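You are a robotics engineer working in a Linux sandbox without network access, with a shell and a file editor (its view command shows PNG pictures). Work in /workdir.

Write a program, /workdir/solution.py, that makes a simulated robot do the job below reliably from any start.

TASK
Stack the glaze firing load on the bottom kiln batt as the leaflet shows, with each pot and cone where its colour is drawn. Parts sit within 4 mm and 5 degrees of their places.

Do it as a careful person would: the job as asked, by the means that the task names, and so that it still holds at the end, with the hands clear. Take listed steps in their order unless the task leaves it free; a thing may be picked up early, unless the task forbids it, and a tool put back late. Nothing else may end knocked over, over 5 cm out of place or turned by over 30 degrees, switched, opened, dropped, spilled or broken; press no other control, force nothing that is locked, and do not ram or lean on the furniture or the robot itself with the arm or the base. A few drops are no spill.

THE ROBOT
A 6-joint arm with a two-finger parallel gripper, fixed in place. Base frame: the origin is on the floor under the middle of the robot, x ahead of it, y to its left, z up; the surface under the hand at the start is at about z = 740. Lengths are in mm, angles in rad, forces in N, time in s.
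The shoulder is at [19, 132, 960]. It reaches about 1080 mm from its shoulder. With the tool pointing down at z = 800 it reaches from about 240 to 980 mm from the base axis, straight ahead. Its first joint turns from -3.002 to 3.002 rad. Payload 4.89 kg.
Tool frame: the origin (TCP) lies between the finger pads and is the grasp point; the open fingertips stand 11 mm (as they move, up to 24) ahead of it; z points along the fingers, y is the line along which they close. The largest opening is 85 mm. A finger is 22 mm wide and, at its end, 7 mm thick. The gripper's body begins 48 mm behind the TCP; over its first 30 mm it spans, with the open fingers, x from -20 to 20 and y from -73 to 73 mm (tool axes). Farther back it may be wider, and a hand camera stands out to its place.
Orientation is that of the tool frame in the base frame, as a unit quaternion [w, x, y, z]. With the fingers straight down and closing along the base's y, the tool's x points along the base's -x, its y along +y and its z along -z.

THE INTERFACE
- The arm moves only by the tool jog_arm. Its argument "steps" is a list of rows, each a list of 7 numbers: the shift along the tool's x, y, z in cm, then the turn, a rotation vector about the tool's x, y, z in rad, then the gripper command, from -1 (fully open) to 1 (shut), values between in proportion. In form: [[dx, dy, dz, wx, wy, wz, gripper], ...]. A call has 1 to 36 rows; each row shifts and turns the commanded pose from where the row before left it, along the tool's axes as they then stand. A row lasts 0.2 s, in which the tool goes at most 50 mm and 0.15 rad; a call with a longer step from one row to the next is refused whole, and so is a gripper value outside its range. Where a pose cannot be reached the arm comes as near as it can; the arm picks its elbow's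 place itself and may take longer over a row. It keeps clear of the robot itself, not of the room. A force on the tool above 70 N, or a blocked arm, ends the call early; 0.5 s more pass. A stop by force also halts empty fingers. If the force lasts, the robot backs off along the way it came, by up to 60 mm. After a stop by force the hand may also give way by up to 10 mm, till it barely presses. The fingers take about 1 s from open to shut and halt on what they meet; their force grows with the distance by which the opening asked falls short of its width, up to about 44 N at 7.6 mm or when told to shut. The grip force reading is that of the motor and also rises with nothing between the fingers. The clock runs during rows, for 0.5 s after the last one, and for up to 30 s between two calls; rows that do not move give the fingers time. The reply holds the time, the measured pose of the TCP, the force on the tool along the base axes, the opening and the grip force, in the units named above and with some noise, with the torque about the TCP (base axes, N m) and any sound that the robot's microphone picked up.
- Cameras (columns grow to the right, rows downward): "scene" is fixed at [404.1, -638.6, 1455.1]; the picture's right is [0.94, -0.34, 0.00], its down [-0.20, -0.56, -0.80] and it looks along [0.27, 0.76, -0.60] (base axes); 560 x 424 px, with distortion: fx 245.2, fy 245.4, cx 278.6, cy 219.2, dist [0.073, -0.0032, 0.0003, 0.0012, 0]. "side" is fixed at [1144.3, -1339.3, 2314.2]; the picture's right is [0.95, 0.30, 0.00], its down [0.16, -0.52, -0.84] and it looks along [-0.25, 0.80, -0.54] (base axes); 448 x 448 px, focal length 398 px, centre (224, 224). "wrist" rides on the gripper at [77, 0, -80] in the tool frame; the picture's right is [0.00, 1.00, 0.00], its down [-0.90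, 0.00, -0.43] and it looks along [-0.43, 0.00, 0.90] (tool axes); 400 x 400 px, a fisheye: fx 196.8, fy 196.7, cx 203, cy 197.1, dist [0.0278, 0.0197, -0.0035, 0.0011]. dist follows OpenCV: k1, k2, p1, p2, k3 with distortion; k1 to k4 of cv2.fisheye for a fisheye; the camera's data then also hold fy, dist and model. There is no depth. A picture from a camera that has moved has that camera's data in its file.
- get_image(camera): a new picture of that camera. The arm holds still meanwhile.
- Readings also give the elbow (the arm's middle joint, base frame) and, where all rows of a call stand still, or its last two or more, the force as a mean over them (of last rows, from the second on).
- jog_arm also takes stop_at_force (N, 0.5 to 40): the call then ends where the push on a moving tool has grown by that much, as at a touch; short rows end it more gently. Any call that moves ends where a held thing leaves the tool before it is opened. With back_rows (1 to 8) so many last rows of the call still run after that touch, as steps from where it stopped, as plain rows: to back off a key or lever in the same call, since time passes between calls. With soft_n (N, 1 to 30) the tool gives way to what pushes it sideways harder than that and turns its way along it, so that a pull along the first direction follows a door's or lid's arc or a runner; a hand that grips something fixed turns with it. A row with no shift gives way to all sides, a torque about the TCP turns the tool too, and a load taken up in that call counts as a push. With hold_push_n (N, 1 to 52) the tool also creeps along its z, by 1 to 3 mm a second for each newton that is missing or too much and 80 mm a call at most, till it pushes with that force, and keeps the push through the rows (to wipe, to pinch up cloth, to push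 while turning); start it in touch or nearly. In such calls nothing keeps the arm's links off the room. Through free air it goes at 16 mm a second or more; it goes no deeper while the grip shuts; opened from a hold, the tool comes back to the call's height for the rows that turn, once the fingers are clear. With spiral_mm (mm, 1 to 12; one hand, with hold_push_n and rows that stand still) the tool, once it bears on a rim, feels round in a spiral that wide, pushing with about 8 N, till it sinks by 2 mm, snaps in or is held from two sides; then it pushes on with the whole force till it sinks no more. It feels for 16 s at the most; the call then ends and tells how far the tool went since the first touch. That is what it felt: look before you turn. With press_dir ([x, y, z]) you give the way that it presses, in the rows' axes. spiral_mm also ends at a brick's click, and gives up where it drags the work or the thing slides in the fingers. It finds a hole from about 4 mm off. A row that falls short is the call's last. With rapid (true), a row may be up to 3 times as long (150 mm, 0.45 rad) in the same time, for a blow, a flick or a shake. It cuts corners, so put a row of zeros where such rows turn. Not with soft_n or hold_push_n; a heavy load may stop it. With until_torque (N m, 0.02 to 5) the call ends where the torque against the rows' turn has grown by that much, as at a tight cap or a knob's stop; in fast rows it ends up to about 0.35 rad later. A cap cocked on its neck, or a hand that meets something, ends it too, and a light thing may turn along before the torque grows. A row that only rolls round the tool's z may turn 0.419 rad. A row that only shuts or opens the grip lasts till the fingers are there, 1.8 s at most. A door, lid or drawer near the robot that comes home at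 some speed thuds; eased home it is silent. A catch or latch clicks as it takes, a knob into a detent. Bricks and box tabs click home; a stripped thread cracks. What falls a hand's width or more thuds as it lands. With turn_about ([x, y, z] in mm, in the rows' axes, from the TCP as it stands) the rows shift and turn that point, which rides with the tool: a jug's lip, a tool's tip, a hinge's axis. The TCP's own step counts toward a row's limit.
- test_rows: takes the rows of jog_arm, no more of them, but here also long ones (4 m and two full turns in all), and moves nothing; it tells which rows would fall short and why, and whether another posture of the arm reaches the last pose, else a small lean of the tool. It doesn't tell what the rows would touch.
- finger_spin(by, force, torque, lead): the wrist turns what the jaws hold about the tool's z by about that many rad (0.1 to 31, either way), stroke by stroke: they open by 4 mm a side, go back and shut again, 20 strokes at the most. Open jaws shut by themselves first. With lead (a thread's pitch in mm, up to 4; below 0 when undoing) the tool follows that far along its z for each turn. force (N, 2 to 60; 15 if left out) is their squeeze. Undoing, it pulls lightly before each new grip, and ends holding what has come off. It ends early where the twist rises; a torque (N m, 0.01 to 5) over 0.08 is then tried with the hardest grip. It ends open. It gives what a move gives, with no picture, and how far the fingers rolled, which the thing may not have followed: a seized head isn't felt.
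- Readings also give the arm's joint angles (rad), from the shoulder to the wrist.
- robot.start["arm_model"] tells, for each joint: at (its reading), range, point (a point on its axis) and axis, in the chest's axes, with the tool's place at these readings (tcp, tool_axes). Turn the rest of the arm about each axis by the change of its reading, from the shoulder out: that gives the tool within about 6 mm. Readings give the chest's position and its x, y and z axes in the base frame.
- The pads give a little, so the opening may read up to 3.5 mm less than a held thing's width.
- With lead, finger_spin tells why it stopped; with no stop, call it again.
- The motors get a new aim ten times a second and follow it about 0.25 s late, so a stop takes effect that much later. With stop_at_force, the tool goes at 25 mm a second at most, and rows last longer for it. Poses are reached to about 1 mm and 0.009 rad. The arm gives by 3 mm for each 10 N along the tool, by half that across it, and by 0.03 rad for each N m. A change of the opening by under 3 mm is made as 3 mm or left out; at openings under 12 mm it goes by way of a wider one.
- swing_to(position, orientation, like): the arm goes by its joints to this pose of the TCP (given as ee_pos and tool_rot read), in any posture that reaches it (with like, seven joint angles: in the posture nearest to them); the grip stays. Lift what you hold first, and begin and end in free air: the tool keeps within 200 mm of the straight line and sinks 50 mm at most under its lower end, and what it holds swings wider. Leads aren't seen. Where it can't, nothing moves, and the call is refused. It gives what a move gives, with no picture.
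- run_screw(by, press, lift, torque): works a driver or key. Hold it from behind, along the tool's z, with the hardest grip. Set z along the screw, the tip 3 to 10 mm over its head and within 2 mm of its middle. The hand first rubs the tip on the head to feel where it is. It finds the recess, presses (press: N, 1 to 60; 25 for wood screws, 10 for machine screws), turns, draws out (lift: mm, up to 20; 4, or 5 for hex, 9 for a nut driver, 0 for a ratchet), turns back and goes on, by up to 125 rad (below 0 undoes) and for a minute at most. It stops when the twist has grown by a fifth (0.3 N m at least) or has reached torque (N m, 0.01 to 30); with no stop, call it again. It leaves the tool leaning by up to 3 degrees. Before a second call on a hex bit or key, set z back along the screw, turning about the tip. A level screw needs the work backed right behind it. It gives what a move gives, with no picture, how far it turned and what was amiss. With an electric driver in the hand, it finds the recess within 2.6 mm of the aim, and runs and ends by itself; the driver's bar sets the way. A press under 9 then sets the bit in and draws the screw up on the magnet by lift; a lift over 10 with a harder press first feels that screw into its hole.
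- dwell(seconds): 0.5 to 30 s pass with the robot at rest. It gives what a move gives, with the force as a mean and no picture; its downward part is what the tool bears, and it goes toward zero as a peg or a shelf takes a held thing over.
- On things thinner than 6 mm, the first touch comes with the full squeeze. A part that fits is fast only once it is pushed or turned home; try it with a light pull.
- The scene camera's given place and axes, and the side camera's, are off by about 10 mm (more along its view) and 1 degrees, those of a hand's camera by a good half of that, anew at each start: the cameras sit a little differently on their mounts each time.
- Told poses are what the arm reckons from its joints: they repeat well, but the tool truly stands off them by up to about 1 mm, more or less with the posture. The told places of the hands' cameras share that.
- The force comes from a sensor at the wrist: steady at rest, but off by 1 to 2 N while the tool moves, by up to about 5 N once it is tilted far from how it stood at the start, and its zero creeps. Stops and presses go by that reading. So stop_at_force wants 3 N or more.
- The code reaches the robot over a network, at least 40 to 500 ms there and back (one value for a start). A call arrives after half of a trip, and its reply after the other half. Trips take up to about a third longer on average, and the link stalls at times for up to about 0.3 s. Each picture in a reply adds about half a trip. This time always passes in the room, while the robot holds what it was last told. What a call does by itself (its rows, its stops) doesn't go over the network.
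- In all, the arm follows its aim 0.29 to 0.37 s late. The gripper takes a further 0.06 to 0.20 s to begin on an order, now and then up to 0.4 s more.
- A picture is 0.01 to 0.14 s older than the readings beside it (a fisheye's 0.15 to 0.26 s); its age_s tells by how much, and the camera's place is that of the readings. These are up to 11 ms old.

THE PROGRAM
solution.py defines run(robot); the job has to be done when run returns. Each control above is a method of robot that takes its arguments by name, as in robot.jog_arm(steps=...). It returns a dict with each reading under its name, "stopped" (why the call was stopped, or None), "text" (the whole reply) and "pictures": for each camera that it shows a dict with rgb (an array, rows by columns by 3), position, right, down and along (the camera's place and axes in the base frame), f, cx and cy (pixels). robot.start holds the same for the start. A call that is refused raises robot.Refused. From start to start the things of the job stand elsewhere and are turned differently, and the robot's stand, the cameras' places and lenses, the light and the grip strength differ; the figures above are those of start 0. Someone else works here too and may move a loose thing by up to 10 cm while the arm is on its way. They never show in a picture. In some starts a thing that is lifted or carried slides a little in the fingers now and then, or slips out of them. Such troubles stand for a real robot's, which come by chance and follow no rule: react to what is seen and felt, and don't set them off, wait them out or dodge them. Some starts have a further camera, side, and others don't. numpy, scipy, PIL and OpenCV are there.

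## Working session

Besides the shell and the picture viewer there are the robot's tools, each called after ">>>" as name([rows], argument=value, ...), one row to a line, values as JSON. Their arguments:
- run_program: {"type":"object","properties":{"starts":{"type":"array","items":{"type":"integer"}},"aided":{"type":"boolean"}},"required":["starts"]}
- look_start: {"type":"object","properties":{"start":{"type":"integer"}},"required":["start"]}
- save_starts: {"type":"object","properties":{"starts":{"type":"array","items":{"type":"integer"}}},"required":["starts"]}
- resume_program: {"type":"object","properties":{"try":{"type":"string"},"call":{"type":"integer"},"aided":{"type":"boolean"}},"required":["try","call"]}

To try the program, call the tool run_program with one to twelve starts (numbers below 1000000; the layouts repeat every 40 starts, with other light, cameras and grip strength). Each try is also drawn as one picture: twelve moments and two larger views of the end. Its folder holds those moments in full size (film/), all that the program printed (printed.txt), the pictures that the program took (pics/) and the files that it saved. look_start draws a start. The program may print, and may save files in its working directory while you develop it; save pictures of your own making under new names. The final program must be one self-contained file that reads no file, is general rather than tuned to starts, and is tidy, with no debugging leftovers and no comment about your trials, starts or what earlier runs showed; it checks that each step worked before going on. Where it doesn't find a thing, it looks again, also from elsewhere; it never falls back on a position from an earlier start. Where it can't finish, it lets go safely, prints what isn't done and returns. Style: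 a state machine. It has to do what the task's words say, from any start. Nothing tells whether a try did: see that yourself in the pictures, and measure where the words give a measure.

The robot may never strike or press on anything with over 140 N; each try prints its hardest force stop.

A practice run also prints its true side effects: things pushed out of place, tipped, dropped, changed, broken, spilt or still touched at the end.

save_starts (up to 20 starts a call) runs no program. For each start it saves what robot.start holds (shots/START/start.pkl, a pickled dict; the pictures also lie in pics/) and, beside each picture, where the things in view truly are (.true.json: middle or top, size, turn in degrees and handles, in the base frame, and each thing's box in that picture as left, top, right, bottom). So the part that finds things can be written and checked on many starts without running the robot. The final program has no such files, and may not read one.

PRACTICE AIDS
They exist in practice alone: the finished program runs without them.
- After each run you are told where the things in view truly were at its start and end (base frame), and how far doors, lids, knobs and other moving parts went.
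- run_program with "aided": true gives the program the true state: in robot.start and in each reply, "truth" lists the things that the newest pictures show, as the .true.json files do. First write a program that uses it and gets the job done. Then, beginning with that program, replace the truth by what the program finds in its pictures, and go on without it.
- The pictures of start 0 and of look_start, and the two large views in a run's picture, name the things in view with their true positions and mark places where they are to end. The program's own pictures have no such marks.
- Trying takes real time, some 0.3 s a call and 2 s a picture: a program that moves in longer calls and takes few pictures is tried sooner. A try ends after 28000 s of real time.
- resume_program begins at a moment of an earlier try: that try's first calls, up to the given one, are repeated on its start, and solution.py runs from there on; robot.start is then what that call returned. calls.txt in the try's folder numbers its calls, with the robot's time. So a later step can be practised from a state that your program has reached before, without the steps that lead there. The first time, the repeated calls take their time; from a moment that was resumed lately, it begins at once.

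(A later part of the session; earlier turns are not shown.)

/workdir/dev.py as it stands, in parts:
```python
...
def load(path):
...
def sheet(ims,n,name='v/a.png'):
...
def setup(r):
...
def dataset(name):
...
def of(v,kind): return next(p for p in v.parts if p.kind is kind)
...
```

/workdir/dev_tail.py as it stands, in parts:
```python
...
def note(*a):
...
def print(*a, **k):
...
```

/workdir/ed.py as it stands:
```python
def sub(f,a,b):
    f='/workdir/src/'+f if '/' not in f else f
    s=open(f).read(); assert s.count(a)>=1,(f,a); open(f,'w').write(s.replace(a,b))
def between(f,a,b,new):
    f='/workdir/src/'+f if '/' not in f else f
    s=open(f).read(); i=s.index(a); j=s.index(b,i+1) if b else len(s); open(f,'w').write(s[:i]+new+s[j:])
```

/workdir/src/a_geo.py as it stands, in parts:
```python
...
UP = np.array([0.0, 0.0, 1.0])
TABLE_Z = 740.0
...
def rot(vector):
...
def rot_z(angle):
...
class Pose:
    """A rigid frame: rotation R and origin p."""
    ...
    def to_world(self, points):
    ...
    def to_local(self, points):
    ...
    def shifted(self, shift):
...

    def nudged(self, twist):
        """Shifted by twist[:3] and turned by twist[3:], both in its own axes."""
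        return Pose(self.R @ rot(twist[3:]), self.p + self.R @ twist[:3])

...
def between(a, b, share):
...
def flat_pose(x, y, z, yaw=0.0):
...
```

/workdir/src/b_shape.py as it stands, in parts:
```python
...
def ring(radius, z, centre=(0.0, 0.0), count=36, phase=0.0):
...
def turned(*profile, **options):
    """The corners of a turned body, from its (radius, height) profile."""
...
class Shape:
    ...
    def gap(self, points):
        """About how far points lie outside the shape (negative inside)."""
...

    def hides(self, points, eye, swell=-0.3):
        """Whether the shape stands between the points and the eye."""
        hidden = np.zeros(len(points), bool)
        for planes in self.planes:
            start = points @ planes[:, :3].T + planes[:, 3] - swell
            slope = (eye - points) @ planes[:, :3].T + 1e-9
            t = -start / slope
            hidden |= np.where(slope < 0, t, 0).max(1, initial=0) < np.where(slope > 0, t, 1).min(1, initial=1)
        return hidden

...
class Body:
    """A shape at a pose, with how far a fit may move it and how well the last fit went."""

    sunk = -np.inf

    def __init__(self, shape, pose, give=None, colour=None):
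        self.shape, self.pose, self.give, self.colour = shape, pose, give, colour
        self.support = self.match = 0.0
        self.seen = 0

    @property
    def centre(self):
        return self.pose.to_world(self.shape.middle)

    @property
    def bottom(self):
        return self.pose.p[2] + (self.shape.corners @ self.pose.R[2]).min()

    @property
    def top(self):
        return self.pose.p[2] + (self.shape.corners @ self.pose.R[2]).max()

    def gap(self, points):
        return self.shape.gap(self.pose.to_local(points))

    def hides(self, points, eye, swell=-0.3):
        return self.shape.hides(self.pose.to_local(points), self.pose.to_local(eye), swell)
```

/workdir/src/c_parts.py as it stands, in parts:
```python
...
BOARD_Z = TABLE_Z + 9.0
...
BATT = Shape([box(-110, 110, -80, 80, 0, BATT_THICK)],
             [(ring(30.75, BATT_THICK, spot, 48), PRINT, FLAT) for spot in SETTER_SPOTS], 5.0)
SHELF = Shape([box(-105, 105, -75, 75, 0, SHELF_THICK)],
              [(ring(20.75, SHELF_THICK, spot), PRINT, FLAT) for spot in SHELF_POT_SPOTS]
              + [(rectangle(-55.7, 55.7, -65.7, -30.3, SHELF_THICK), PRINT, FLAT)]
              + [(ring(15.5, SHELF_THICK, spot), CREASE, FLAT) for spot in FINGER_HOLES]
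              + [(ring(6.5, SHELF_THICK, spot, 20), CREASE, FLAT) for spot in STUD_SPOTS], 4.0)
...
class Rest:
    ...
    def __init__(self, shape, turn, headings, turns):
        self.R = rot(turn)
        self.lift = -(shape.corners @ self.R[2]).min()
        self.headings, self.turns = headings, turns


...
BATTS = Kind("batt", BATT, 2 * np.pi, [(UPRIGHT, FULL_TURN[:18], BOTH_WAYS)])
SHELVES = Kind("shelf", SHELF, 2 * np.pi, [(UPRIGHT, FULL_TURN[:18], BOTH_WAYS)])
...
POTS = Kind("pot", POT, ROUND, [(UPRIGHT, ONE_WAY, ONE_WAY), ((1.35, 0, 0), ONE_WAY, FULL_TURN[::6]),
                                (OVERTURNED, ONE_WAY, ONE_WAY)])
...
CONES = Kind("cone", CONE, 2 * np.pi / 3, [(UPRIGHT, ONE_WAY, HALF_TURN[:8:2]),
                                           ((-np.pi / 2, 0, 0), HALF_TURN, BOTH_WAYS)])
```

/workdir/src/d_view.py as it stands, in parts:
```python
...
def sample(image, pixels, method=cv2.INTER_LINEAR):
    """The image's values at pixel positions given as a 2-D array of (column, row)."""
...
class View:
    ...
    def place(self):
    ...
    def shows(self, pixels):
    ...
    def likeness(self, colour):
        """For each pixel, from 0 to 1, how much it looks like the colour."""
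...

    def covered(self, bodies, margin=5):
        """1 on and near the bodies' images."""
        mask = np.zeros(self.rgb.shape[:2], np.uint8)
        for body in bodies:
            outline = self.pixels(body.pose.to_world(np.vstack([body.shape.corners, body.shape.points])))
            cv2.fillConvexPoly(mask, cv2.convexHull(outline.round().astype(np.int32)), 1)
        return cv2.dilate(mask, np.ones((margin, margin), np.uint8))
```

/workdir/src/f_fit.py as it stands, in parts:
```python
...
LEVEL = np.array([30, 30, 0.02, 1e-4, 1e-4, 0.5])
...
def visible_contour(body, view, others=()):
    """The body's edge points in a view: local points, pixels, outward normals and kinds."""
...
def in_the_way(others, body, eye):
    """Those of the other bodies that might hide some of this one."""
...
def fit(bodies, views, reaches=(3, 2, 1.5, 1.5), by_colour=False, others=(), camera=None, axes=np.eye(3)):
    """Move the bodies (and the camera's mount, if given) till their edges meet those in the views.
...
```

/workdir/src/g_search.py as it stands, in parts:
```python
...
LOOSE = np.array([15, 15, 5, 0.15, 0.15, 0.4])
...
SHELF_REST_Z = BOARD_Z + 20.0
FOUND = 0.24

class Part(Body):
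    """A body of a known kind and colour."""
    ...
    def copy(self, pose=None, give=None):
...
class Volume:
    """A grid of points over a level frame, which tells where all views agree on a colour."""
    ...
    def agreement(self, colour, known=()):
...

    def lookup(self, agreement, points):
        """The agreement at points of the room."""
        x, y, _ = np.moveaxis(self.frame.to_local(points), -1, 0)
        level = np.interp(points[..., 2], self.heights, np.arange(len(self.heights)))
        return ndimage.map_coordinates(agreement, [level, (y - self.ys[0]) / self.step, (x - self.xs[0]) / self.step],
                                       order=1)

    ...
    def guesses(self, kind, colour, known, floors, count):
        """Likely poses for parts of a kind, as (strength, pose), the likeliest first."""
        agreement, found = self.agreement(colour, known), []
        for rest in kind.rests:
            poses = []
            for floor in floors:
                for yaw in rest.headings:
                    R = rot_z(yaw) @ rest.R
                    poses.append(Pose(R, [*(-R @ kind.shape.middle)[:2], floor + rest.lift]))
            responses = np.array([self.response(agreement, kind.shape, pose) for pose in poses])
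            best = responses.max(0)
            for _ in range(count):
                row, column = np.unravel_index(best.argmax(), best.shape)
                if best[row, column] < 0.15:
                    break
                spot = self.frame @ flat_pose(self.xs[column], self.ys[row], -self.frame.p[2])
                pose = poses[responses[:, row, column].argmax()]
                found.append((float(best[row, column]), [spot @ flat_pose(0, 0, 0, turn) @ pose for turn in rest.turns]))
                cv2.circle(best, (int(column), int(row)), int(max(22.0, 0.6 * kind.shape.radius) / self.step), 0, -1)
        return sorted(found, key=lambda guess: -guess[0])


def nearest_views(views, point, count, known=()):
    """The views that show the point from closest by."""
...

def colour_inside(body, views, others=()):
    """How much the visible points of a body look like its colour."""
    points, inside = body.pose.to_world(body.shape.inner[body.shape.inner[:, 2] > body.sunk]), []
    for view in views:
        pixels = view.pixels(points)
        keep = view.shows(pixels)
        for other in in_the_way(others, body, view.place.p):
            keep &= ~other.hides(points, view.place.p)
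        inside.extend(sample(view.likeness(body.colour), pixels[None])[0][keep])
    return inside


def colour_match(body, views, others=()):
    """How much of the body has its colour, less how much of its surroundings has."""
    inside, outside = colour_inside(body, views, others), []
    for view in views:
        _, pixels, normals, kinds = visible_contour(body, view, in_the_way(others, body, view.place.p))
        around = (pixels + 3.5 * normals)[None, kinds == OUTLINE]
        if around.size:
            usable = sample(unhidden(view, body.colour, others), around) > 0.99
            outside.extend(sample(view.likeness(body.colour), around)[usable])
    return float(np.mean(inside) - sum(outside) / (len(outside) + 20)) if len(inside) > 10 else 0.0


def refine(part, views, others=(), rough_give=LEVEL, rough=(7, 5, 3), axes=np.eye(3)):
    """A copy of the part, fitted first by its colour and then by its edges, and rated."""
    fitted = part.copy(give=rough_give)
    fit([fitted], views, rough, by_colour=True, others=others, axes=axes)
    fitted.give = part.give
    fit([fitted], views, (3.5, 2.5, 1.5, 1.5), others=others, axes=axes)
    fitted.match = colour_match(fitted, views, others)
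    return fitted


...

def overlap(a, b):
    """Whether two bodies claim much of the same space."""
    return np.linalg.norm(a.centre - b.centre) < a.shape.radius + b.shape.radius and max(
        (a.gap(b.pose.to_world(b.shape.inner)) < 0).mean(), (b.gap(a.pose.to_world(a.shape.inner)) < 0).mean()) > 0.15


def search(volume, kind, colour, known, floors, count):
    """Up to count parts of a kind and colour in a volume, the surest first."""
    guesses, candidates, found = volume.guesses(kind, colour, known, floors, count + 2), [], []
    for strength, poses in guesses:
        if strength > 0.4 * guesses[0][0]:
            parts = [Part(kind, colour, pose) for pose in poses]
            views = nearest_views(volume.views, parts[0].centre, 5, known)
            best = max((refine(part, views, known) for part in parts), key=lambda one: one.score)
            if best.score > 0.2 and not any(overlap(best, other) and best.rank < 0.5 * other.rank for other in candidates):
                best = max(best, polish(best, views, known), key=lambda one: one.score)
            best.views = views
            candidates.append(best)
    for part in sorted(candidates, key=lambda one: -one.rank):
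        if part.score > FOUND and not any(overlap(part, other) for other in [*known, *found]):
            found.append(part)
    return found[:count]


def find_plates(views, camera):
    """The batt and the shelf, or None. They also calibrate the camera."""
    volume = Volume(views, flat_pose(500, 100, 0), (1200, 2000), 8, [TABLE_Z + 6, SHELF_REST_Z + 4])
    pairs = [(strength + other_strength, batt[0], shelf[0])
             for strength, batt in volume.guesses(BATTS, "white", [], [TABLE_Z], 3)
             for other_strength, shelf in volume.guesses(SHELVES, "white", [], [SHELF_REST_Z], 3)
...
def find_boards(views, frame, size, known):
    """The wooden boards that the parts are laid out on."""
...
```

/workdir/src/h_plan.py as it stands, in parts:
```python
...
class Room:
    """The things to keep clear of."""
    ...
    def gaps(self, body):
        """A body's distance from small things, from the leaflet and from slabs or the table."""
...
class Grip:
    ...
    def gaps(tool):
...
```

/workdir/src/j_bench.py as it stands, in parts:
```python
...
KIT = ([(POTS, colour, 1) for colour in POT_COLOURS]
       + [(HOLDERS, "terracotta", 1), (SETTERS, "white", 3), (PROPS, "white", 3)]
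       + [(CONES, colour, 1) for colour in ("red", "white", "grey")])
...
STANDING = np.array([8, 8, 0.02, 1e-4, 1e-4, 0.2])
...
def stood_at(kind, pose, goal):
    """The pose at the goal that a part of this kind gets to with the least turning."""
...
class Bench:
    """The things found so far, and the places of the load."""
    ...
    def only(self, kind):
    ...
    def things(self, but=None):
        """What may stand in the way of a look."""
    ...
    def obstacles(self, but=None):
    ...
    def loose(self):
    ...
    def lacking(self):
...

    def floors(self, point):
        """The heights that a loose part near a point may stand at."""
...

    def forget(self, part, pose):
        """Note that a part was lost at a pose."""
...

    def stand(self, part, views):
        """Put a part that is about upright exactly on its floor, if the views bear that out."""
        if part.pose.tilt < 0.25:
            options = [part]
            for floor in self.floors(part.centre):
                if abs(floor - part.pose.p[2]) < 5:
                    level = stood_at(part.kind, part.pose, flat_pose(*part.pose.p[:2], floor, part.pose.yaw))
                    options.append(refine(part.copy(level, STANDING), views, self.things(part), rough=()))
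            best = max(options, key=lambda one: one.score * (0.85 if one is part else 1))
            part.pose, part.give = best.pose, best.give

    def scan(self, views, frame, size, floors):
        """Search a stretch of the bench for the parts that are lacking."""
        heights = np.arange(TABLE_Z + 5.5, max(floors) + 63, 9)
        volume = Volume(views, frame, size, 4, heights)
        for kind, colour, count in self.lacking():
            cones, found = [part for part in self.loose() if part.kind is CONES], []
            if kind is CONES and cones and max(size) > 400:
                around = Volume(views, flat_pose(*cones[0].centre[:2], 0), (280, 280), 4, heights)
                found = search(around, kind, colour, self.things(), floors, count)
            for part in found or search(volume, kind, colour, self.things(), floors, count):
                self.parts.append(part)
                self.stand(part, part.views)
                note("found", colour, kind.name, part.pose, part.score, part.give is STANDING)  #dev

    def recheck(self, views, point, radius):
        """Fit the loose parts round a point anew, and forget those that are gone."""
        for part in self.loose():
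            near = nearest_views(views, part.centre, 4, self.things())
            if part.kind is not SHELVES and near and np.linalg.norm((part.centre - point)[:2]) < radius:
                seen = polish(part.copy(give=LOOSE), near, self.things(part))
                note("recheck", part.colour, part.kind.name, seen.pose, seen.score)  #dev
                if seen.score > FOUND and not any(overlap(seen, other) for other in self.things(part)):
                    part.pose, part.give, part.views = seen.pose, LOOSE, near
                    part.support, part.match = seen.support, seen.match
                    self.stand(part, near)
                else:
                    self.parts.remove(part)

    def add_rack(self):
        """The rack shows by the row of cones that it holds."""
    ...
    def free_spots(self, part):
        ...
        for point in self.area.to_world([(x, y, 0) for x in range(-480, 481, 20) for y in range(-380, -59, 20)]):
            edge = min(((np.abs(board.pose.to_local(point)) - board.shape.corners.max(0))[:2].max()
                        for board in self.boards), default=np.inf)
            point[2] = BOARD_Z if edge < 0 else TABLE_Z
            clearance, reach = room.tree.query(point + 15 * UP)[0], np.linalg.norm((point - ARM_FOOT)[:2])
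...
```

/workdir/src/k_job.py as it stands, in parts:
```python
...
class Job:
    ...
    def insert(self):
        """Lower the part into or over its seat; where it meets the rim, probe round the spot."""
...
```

View /workdir/v/a.png

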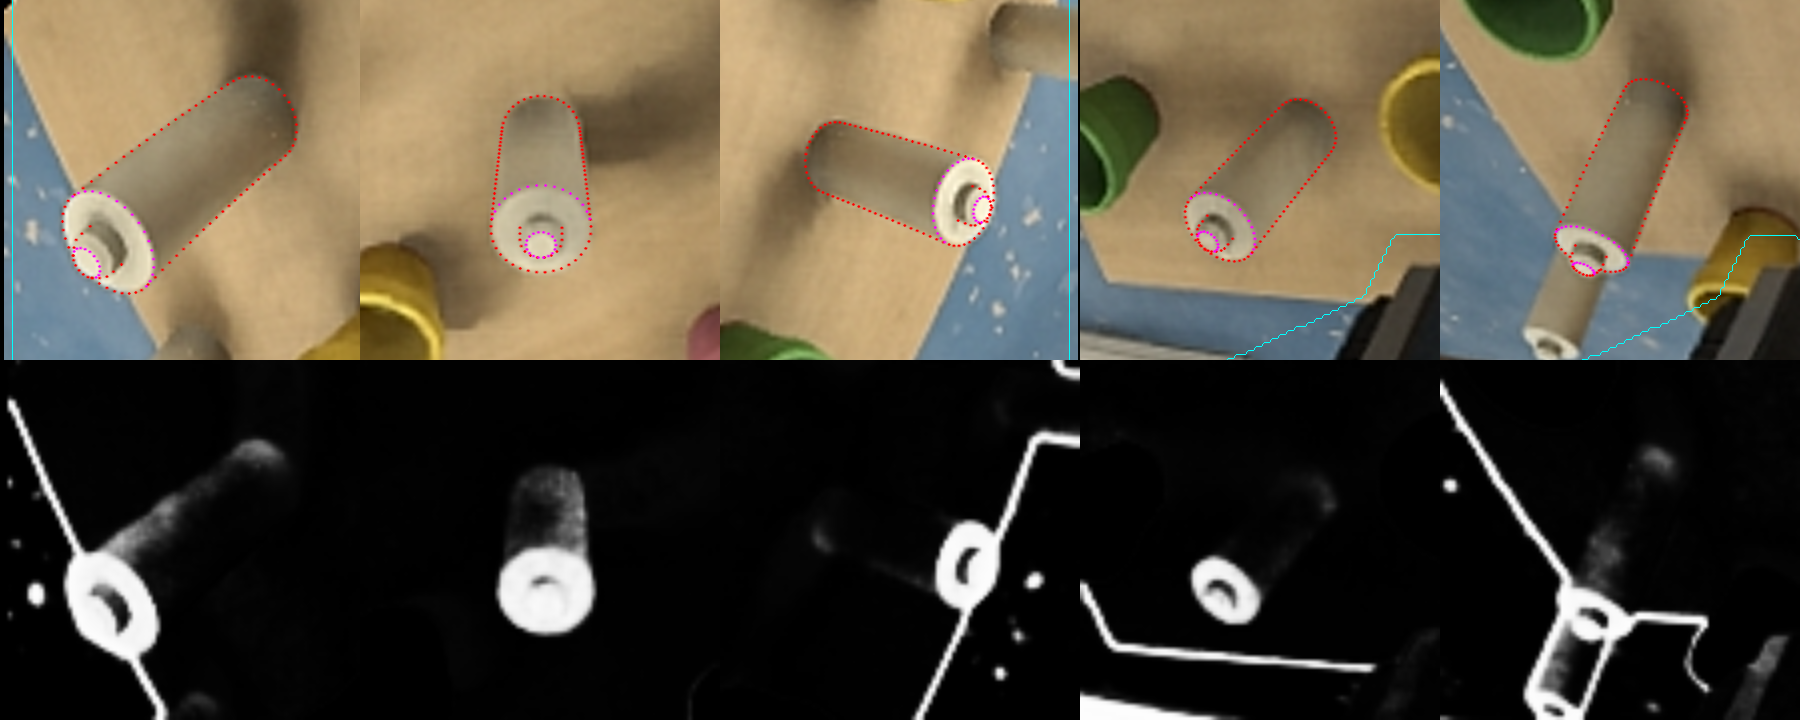

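```bash
cd /workdir; export OMP_NUM_THREADS=1 OPENBLAS_NUM_THREADS=1; cat t_search.py; cp -r src src_009; python - <<'E'
from ed import *
sub('b_shape.py','''    def hides(self, points, eye, swell=-0.3):
        """Whether the shape stands''','''    def roof(self, up):
        """The inner points, raised to just under the surface."""
        points = self.inner[:, None] + np.arange(0, 2 * self.radius, 2.0)[:, None] * up
        return points[np.arange(len(points)), (self.gap(points) < 0).cumsum(1).argmax(1)]

    def hides(self, points, eye, swell=-0.3):
        """Whether the shape stands''')
sub('d_view.py','''    def covered(self, bodies, margin=5):''','''    @property
    def grain(self):
        """For each pixel, the cosine and sine of twice the edge's direction, scaled by how clear the edge is."""
        if "grain" not in self.maps:
            x, y = (cv2.Sobel(self.smooth, cv2.CV_32F, *order, scale=1 / 8) for order in ((1, 0), (0, 1)))
            xx, xy, yy = (x * x).sum(2), (x * y).sum(2), (y * y).sum(2)
            self.maps["grain"] = cv2.GaussianBlur(np.dstack([xx - yy, 2 * xy]) / (xx + yy + 36)[..., None], (0, 0), 0.7)
        return self.maps["grain"]

    def covered(self, bodies, margin=5):''')
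between('g_search.py','def colour_inside','def colour_match','''def colour_inside(body, views, others=()):
    """How much the visible points of a body look like its colour. A white flank takes the colour of its floor."""
    points, inside = body.shape.roof(body.pose.R[2]) if body.colour == "white" else body.shape.inner, []
    points = body.pose.to_world(points[points[:, 2] > body.sunk])
    for view in views:
        pixels = view.pixels(points)
        keep = view.shows(pixels)
        for other in in_the_way(others, body, view.place.p):
            keep &= ~other.hides(points, view.place.p)
        inside.extend(sample(view.likeness(body.colour), pixels[None])[0][keep])
    return inside


''')
between('g_search.py','def refine(','def overlap','''def refine(part, views, others=(), rough_give=None, rough=(7, 5, 3), axes=np.eye(3)):
    """A copy of the part, fitted by its edges and rated. With a rough give it is first fitted by its colour."""
    fitted = part.copy(give=rough_give)
    if rough_give is not None:
        fit([fitted], views, rough, by_colour=True, others=others, axes=axes)
    fitted.give = part.give
    fit([fitted], views, (3.5, 2.5, 1.5, 1.5), others=others, axes=axes)
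    fitted.match = colour_match(fitted, views, others)
    return fitted


def settle(part, views, others=()):
    """The best of several fits that begin a few millimetres round the part's pose; near ones are preferred."""
    tries = [refine(part, views, others), refine(part, views, others, part.give, (5, 3))]
    tries += [refine(part.copy(part.pose.shifted(shift)), views, others) for shift in ring(3.0, 0, count=5)]
    return max(tries, key=lambda one: one.support * np.exp(-(np.linalg.norm(one.centre - part.centre) / 12) ** 2))


def polish(part, views, others=()):
    """The best of several fits for a part that may also be tilted."""
    tries = [refine(part, views, others, give) for give in (None, LEVEL, LOOSE)]
    start = max(tries[:2], key=lambda one: one.score)
    for lean in 0.25 * np.array([(1, 0, 0), (-1, 0, 0), (0, 1, 0), (0, -1, 0)]):
        tries.append(refine(part.copy(start.pose.turned(lean, start.centre)), views, others))
    return max(tries, key=lambda one: one.score)


''')
sub('a_geo.py','''    def nudged(self, twist):''','''    def turned(self, vector, pivot):
        """Turned by a rotation vector about a point."""
        return Pose(rot(vector), pivot) @ self.shifted(-pivot)

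    def nudged(self, twist):''')
E
grep -n "refine(" src/*.py
```

```text
from dev import *
SET=[(POTS,c,1) for c in 'blue yellow teal pink green'.split()]+[(HOLDERS,'terracotta',1),(SETTERS,'white',3),(PROPS,'white',3)]+[(CONES,c,1) for c in('red','white','grey')]
for r in [RUNS[int(a)] for a in sys.argv[1:]]:
    cam,V,T,P,L=setup(r); S=[v for v in V if v.tag in('survey','over')]; t0=time.time()
    fr=flat_pose(*L.pose.p[:2],0,L.pose.yaw)@flat_pose(0,-180,0)
    vol=Volume(S,fr,(1200,720),4,np.arange(745.5,812,9)); known=P+[L]; o=[]
    for kind,col,n in SET:
        K=search(vol,kind,col,known,[740,749],n); known+=K[:n]
        tt=[t for t in T if kind.name in t['name'].split()[-1] and (kind not in(POTS,CONES) or col in t['name'])]
        def d(c):
            if not tt: return '?' if c.pose.tilt<.1 else f'?t{np.degrees(c.pose.tilt):.0f}'
            t=min(tt,key=lambda t:np.linalg.norm(c.centre-t['centre'])); e=np.linalg.norm(c.centre-t['centre']); dt=np.degrees(c.pose.tilt)-t['tilt']
            return 'X' if e>20 else '' if e<(4.6 if kind is CONES else 3) and abs(dt)<4 else f'!{e:.0f}mm{dt:.0f}deg'
        o.append(kind.name[0]+col[0]+':'+','.join(f"{c.score*100:.0f}{d(c)}" for c in K[:n])+(f"({K[n].score*100:.0f})" if len(K)>n else ''))
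    print(r[-8:],round(time.time()-t0),*o,flush=True)
src/g_search.py:143:def refine(part, views, others=(), rough_give=None, rough=(7, 5, 3), axes=np.eye(3)):
src/g_search.py:156:    tries = [refine(part, views, others), refine(part, views, others, part.give, (5, 3))]
src/g_search.py:157:    tries += [refine(part.copy(part.pose.shifted(shift)), views, others) for shift in ring(3.0, 0, count=5)]
src/g_search.py:163:    tries = [refine(part, views, others, give) for give in (None, LEVEL, LOOSE)]
src/g_search.py:166:        tries.append(refine(part.copy(start.pose.turned(lean, start.centre)), views, others))
src/g_search.py:183:            best = max((refine(part, views, known) for part in parts), key=lambda one: one.score)
src/j_bench.py:118:                    options.append(refine(part.copy(level, STANDING), views, self.things(part), rough=()))
src/k_job.py:289:        seen = refine(part.copy(give=STANDING if part.give is STANDING else NEARLY), [view], bench.things(part),
```

```bash
cd /workdir; export OMP_NUM_THREADS=1 OPENBLAS_NUM_THREADS=1; python - <<'E'
from ed import *
between('g_search.py','def search(','def find_plates','''def outline_guesses(views, tiles, kind, known, count):
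    """Likely poses by edges alone, for a part that doesn't stand out in colour. The tiles lie on their floors."""
    steps = np.arange(1.5 - TILE / 2, TILE / 2, 3.0)
    shifts = np.array([(x, y, 0) for x in steps for y in steps])
    grains, found = {}, []
    for view in views:
        explained = view.covered([body for body in known if body.shape not in (BATT, SHELF)], 3)
        for plate in (body for body in known if body.shape in (BATT, SHELF)):
            for column, row in visible_contour(plate, view)[1]:
                cv2.circle(explained, (round(column), round(row)), 3, 1, -1)
        grains[view] = view.grain * (view.clear * (1 - explained))[..., None]
    for tile in tiles:
        near = nearest_views(views, tile.p + 20 * UP, 4, known)
        for rest in kind.rests:
            for yaw in rest.headings:
                body, scores = Body(kind.shape, tile @ rest.pose(yaw)), np.zeros(len(shifts))
                for view in near:
                    points, _, normals, _ = (a[::3] for a in visible_contour(body, view))
                    if len(points):
                        pixels = view.pixels(body.pose.to_world(points) + (shifts @ tile.R.T)[:, None])
                        x, y = normals.T
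                        scores += (sample(grains[view], pixels) * np.c_[x * x - y * y, 2 * x * y]).sum(2).mean(1)
                spot = tile @ Pose(p=shifts[scores.argmax()])
                found.append((scores.max() / (len(near) + 1), [spot @ rest.pose(yaw + turn) for turn in rest.turns]))
    chosen = []
    for strength, poses in sorted(found, key=lambda guess: -guess[0])[:40]:
        if all(np.linalg.norm(poses[0].p - other[0].p) > 14 for _, other in chosen):
            chosen.append((strength, poses))
    return chosen[:count]


def fit_guesses(guesses, kind, colour, views, known):
    """A fitted and rated part for each guess that is worth it."""
    parts = []
    for strength, poses in guesses:
        if strength > 0.4 * guesses[0][0]:
            tries = [Part(kind, colour, pose) for pose in poses]
            near = nearest_views(views, tries[0].centre, 5, known)
            best = max((refine(one, near, known, give) for one in tries for give in (LEVEL, None)), key=lambda one: one.score)
            if best.score > 0.2 and not any(overlap(best, other) and best.rank < 0.5 * other.rank for other in parts):
                best = max(best, polish(best, near, known), key=lambda one: one.score)
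            best.views = near
            parts.append(best)
    return parts


''')
sub('c_parts.py','''        self.R = rot(turn)
        self.lift = -(shape.corners @ self.R[2]).min()
        self.headings, self.turns = headings, turns
''','''        self.R, self.middle = rot(turn), shape.middle
        self.lift = -(shape.corners @ self.R[2]).min()
        self.headings, self.turns = headings, turns

    def pose(self, yaw, floor=0.0):
        """The part's pose with its middle over the origin."""
        R = rot_z(yaw) @ self.R
        return Pose(R, [*(-R @ self.middle)[:2], floor + self.lift])
''')
sub('g_search.py','''            poses = []
            for floor in floors:
                for yaw in rest.headings:
                    R = rot_z(yaw) @ rest.R
                    poses.append(Pose(R, [*(-R @ kind.shape.middle)[:2], floor + rest.lift]))
''','''            poses = [rest.pose(yaw, floor) for floor in floors for yaw in rest.headings]
''')
sub('g_search.py','''    def lookup(self, agreement, points):''','''    def tiles(self, colour, known):
        """The middles of the square tiles in which some of the colour shows."""
        patches = cv2.blur(self.agreement(colour, known).max(0), (4, 4)) > 0.6
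        rows, columns = np.nonzero(patches)
        cells = np.unique(np.column_stack([self.xs[columns], self.ys[rows]]) // TILE, axis=0)
        return [self.frame @ flat_pose(*(cell + 0.5) * TILE, 0) for cell in cells]

    def lookup(self, agreement, points):''')
sub('g_search.py','FOUND = 0.24','FOUND, SURE = 0.26, 0.45\nTILE = 72.0')
between('j_bench.py','    def floors(self','    def forget','''    def floors(self, point, margin):
        """The heights that a loose part within a margin of a point may stand at."""
        floors = [TABLE_Z]
        for slab in [*self.boards, self.only(BATTS), self.only(SHELVES)]:
            outside = slab.gap(np.array([*point[:2], slab.top])[None] * [1, 1, 1] - 0 * UP)[0]
            floors = floors
        return floors

''')
E
python - <<'E'
import sys; sys.path.insert(0,'/workdir')
from ed import *
between('j_bench.py','    def floors(self','    def forget','''    def floors(self, point, margin):
        """The heights that a loose part within a margin of a point may stand at."""
        slabs = [*self.boards, self.only(BATTS), self.only(SHELVES)]
        covered = any(slab.beside(point) < -margin for slab in slabs)
        tops = [slab.top for slab in slabs if slab.beside(point) < margin] + ([] if self.boards else [BOARD_Z])
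        return sorted(set(np.round(tops + ([] if covered else [TABLE_Z]), 1)))

    def borne(self, part):
        """Whether a part rests on something."""
        return part.bottom > TABLE_Z - 6 and min(Room(self.obstacles(part)).gaps(part)) < 6

''')
between('j_bench.py','    def stand(self','    def recheck','''    def stand(self, part, views):
        """Put a part that is about upright exactly on its floor, if the views bear that out."""
        if part.pose.tilt < 0.25:
            options = [part]
            for floor in self.floors(part.centre, 15):
                if abs(floor - part.pose.p[2]) < 7:
                    level = stood_at(part.kind, part.pose, flat_pose(*part.pose.p[:2], floor, part.pose.yaw))
                    options.append(refine(part.copy(level, STANDING), views, self.things(part)))
            best = max(options, key=lambda one: one.score * (0.85 if one is part else 1))
            part.pose, part.give = best.pose, best.give

    def best_of(self, candidates, count):
        """The surest candidates that rest on something and have their space to themselves."""
        chosen = []
        for part in sorted(candidates, key=lambda one: -one.rank):
            if part.score > FOUND and not any(overlap(part, other) for other in self.things() + chosen) and self.borne(part):
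                chosen.append(part)
        return chosen[:count]

    def search(self, volume, kind, colour, count):
        """Up to count parts of a kind and colour: by their colour and, for white ones, by their outline."""
        known, floors = self.things(), self.floors(volume.frame.p, volume.xs[-1])
        guesses = volume.guesses(kind, colour, known, floors, count + 2)
        candidates = fit_guesses(guesses, kind, colour, volume.views, known)
        if colour == "white" and sum(part.score > SURE for part in self.best_of(candidates, count)) < count:
            tiles = [Pose(tile.R, [*tile.p[:2], floor])
                     for tile in volume.tiles(colour, [body for body in known if body.shape not in (BATT, SHELF)])
                     for floor in self.floors(tile.p, TILE / 2)]
            guesses = outline_guesses(volume.views, tiles, kind, known, count + 4)
            candidates += fit_guesses(guesses, kind, colour, volume.views, known)
            note("outline", kind.name, len(tiles), *[(round(s, 2), p[0]) for s, p in guesses[:4]])  #dev
        note("candidates", colour, kind.name, *[(p.pose, p.support, p.match) for p in candidates if p.score > 0.18])  #dev
        return self.best_of(candidates, count)

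    def scan(self, views, frame, size):
        """Search a stretch of the bench for the parts that are lacking."""
        heights = np.arange(TABLE_Z + 5.5, max(self.floors(frame.p, size[0] / 2)) + 63, 9)
        volume = Volume(views, frame, size, 4, heights)
        for kind, colour, count in self.lacking():
            cones, found = [part for part in self.loose() if part.kind is CONES], []
            if kind is CONES and cones and max(size) > 400:
                around = Volume(views, flat_pose(*cones[0].centre[:2], 0), (280, 280), 4, heights)
                found = self.search(around, kind, colour, count)
            for part in found or self.search(volume, kind, colour, count):
                self.parts.append(part)
                self.stand(part, part.views)
                note("found", colour, kind.name, part.pose, part.score, part.give is STANDING)  #dev

''')
sub('b_shape.py','''    def hides(self, points, eye, swell=-0.3):
        return self.shape''','''    def beside(self, point):
        """How far a point lies outside the footprint of a level slab (negative inside)."""
        return (np.abs(self.pose.to_local(point)) - self.shape.corners.max(0))[:2].max()

    def hides(self, points, eye, swell=-0.3):
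        return self.shape''')
sub('j_bench.py','''            edge = min(((np.abs(board.pose.to_local(point)) - board.shape.corners.max(0))[:2].max()
                        for board in self.boards), default=np.inf)
''','''            edge = min((board.beside(point) for board in self.boards), default=np.inf)
''')
E
sed -i 's/\[a-h\]_\*/[a-j]_*/' dev.py; cat >> dev.py <<'E'
import builtins
def _f(x):
    if isinstance(x, Pose): return "<%.1f %.1f %.1f y%.0f t%.0f>" % (*x.p, np.degrees(x.yaw), np.degrees(x.tilt))
    if isinstance(x, (float, np.floating)): return "%.2f" % x
    if isinstance(x, np.ndarray): return "[" + " ".join(_f(v) for v in x) + "]"
    if isinstance(x, (tuple, list)): return "(" + " ".join(_f(v) for v in x) + ")"
    return str(x)
builtins.note=lambda *a: os.environ.get('LOUD') and print(*map(_f,a),flush=True)
def truth_of(start):
    import json; T={}
    for f in glob.glob(f'/workdir/shots/{start%40}/pics/*.true.json'):
        J=json.load(open(f))
        for t in (J if isinstance(J,list) else J['things']): T[(t['name'],tuple(t['centre']))]=t
    return list(T.values())
E
cat > t_search.py <<'E'
from dev import *
def sets(name):
    if name[:3] in('006','007'):
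        cam,V,T,P,L=setup('/workdir/runs/'+name); return [v for v in V if v.tag in('survey','over')],P,L,T
    cam,V=dataset(name); k=next(i for i,v in enumerate(V) if v.state not in('overview','calibrate','read','survey')); v=V[k]
    P=[of(v,BATTS),of(v,SHELVES)]; L=v.leaflet
    return [v for v in V[:k] if v.state!='read'],P,L,truth_of(int(name.split('start')[1]))
for name in sys.argv[1:]:
    S,P,L,T=sets(name); t0=time.time(); B=Bench(P,L); fr,size=B.area@flat_pose(0,-180,0),(1200,720)
    B.boards=find_boards(S,fr,size,B.things()); B.scan(S,fr,size); o=[]
    for kind,col,n in KIT:
        K=[p for p in B.parts if p.kind is kind and p.colour==col]
        tt=[t for t in T if kind.name in t['name'].split()[-1] and (kind not in(POTS,CONES) or col in t['name'])]
        def d(c):
            if not tt: return '' if c.pose.tilt<.1 else f'?t{np.degrees(c.pose.tilt):.0f}'
            t=min(tt,key=lambda t:np.linalg.norm(c.centre-t['centre'])); e=np.linalg.norm(c.centre-t['centre']); dt=np.degrees(c.pose.tilt)-t['tilt']
            return 'X' if e>20 else '' if e<3 and abs(dt)<4 else f'!{e:.0f}mm{dt:.0f}deg'
        o.append(kind.name[0]+col[0]+':'+','.join(f"{c.score*100:.0f}{d(c)}" for c in K)+'-MISS'*(n-len(K)))
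    print(name,round(time.time()-t0),*o,flush=True)
E
python t_search.py 009_start3 009_start5 009_start6 009_start0 007_start82 007_start84 007_start85 > v/a.txt 2>&1 & python t_search.py 009_start1 009_start2 007_start89 007_start95 007_start98 007_start112 006_start53; wait; cat v/a.txt
```

```text
009_start1 21 pb:59 py:50 pt:59 pp:61 pg:61 ht:73 sw:66,64,58 pw:57,56,50 cr:67 cw:60 cg:60
009_start2 20 pb:61 py:58 pt:57 pp:60 pg:56 ht:72 sw:62,62,61 pw:64,54,52 cr:68!3mm0deg cw:60 cg:65
007_start89 17 pb:60 py:61 pt:61 pp:60 pg:60 ht:82 sw:66,61,61 pw:59,51,62 cr:64 cw:61 cg:50
007_start95 17 pb:53 py:52 pt:50 pp:54 pg:50 ht:77 sw:68,62,62 pw:58,57,46 cr:51 cw:60!5mm0deg cg:48
007_start98 26 pb:62 py:64 pt:70 pp:61 pg:60 ht:76 sw:70,63,61 pw:53,48,47 cr:64 cw:58!4mm0deg cg:52
007_start112 18 pb:58 py:60 pt:51 pp:49 pg:52 ht:62 sw:65,64,54 pw:57,50,50 cr:54 cw:53 cg:46
006_start53 19 pb:52 py:52 pt:50 pp:49 pg:54 ht:74 sw:68,61,60 pw:58,55,52 cr:53 cw:79!4mm0deg cg:46
009_start3 30 pb:49 py:56 pt:54 pp:51 pg:54 ht:68 sw:57,53,53 pw:58,52,50 cr:59 cw:55 cg:57
009_start5 33 pb:-MISS py:-MISS pt:-MISS pp:-MISS pg:-MISS ht:61 sw:58,55-MISS pw:61,65-MISS cr:55 cw:60 cg:56
009_start6 28 pb:58 py:58 pt:60 pp:53 pg:56 ht:69 sw:68,63,62 pw:58,56,54 cr:58 cw:49 cg:51
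009_start0 28 pb:62 py:59 pt:57 pp:60 pg:58 ht:73 sw:69,65,58 pw:60,55,47 cr:53 cw:65!4mm0deg cg:55
007_start82 30 pb:54 py:52 pt:49 pp:49 pg:51 ht:70 sw:69,60,58 pw:61,50,43 cr:52 cw:56 cg:53
007_start84 26 pb:62 py:59 pt:55 pp:58 pg:54 ht:75 sw:72,66,65 pw:64,60,53 cr:51 cw:61!4mm0deg cg:44
007_start85 33 pb:58 py:62 pt:51 pp:54 pg:53 ht:72 sw:66,44-MISS pw:61,60-MISS cr:57 cw:56 cg:45
```

```bash
cd /workdir; export OMP_NUM_THREADS=1 OPENBLAS_NUM_THREADS=1; grep boards runs/009_start*/notes.txt | cut -c1-250; LOUD=1 python t_search.py 007_start85 | grep -E "setter|prop" | cut -c1-600; python - <<'E'
from dev import *
for t in truth_of(5): print(t['name'],t['centre'],t['tilt'],t['foot_top_z'])
E
```

```text
runs/009_start0/notes.txt: 46  209 boards (<863.6 333.6 0.0 y177.9 t0.0> [156.00 248.00]) (<791.1 -228.7 0.0 y90.1 t0.0> [248.13 316.54])
runs/009_start1/notes.txt: 45  190 boards (<780.4 -134.3 0.0 y-179.8 t0.0> [317.06 248.10]) (<852.3 412.0 0.0 y-178.1 t0.0> [174.47 250.50])
runs/009_start2/notes.txt: 45  209 boards (<857.1 524.1 0.0 y88.9 t0.0> [256.98 170.89]) (<791.1 -79.2 0.0 y90.0 t0.0> [249.48 316.52])
runs/009_start3/notes.txt: 46  225 boards (<856.8 414.2 0.0 y177.8 t0.0> [172.00 252.00]) (<790.2 -177.9 0.0 y89.8 t0.0> [249.70 319.80])
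runs/009_start5/notes.txt: 45  200 boards (<898.1 -181.9 0.0 y-178.7 t0.0> [96.00 240.00]) (<870.0 388.2 0.0 y172.9 t0.0> [153.92 245.17])
runs/009_start6/notes.txt: 46  200 boards (<800.6 402.4 0.0 y88.6 t0.0> [249.02 313.60]) (<791.3 -178.9 0.0 y90.2 t0.0> [245.98 315.57])
outline setter 107 (0.67 <729.1 -180.0 759.8 y91 t180>) (0.55 <729.1 -180.0 740.0 y91 t0>) (0.52 <905.3 -145.7 750.8 y91 t180>) (0.50 <926.7 -40.2 750.8 y91 t180>)
candidates white setter (<923.8 -43.1 746.6 y66 t15> 0.73 0.90) (<923.6 -40.4 757.3 y96 t166> 0.73 0.89) (<898.7 -147.3 749.5 y99 t1> 0.72 0.75) (<898.6 -147.1 760.4 y110 t178> 0.76 0.76) (<728.6 -179.0 749.6 y111 t0> 0.74 0.59) (<728.7 -179.0 760.4 y99 t179> 0.75 0.59) (<728.7 -179.0 760.4 y101 t179> 0.76 0.59) (<728.7 -179.0 749.6 y81 t0> 0.74 0.59) (<898.6 -147.1 760.4 y89 t178> 0.75 0.75) (<923.6 -40.4 757.3 y98 t166> 0.73 0.89)
found white setter <923.8 -43.1 746.6 y66 t15> 0.66 False
found white setter <728.7 -179.1 749.0 y110 t0> 0.44 True
outline prop 101 (0.42 <550.3 -130.4 753.0 y91 t90>) (0.37 <632.8 -293.4 740.0 y91 t0>) (0.36 <613.2 -135.3 753.0 y-104 t90>) (0.26 <537.3 547.0 753.0 y-179 t90>)
candidates white prop (<614.5 -131.6 752.9 y-95 t89> 0.65 0.91) (<615.2 9.5 740.3 y92 t0> 0.64 0.95) (<633.7 -292.1 749.0 y88 t0> 0.63 0.81) (<614.2 -131.8 752.5 y-95 t89> 0.66 0.91) (<614.5 -131.6 752.9 y-95 t89> 0.64 0.91) (<633.8 -292.0 749.2 y-6 t0> 0.63 0.81) (<614.3 -131.7 752.6 y-95 t89> 0.64 0.91) (<511.8 560.8 744.3 y93 t82> 0.38 0.49) (<615.2 9.5 740.2 y93 t0> 0.64 0.95)
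found white prop <615.0 9.5 740.0 y92 t0> 0.61 True
found white prop <614.2 -131.8 752.5 y-95 t89> 0.60 False
bottom kiln batt [860.0, 144.0, 750.0] 0 [740.0, 761.0]
kiln prop [634.0, -293.0, 785.0] 0 [749.0, 822.0]
round setter [924.0, -43.0, 751.0] 14 [738.0, 765.0]
kiln prop [578.0, -130.0, 753.0] 90 [735.0, 771.0]
round setter [729.0, -180.0, 754.0] 0 [749.0, 760.0]
kiln prop [615.0, 8.0, 776.0] 0 [740.0, 813.0]
round setter [899.0, -148.0, 754.0] 0 [749.0, 760.0]
blue thumb pot [824.0, -92.0, 771.0] 0 [749.0, 793.0]
yellow thumb pot [743.0, -268.0, 771.0] 0 [749.0, 793.0]
teal thumb pot [824.0, -268.0, 771.0] 0 [749.0, 793.0]
pink thumb pot [824.0, -180.0, 771.0] 0 [749.0, 793.0]
green thumb pot [730.0, -81.0, 771.0] 0 [749.0, 793.0]
perforated shelf [715.0, 409.0, 773.0] 0 [769.0, 777.0]
cone holder [943.0, 454.0, 757.0] 0 [749.0, 765.0]
red firing cone [839.0, 455.0, 779.0] 0 [749.0, 809.0]
white firing cone [824.0, 336.0, 779.0] 0 [749.0, 809.0]
```

```bash
cd /workdir; export OMP_NUM_THREADS=1 OPENBLAS_NUM_THREADS=1; cat > t.py <<'E'
from dev import *
sys.argv=sys.argv[:1]
from t_search import sets
ims=[]
for name in ['009_start5','007_start85','009_start0','009_start6']:
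    S,P,L,T=sets(name); B=Bench(P,L); fr,size=B.area@flat_pose(0,-180,0),(1200,720)
    vol=Volume(S,fr,size,4,[BOARD_Z]); row=[]
    for c in('board','table'):
        ims.append(cv2.cvtColor(cv2.resize((vol.agreement(c,B.things())[0]*255).astype(np.uint8),None,fx=2,fy=2),8))
    im=0;w=0
    for v,px,wt in zip(S,vol.pixels,vol.weights):
        u=sample(v.clear,px)*wt**2; im=im+sample(v.rgb,px)*u[...,None]; w=w+u
    ims.append(cv2.resize((im/(w[...,None]+1e-6)).astype(np.uint8)[:,:,::-1],None,fx=2,fy=2))
sheet(ims,3)
E
python t.py
```

```text
(no output)
```

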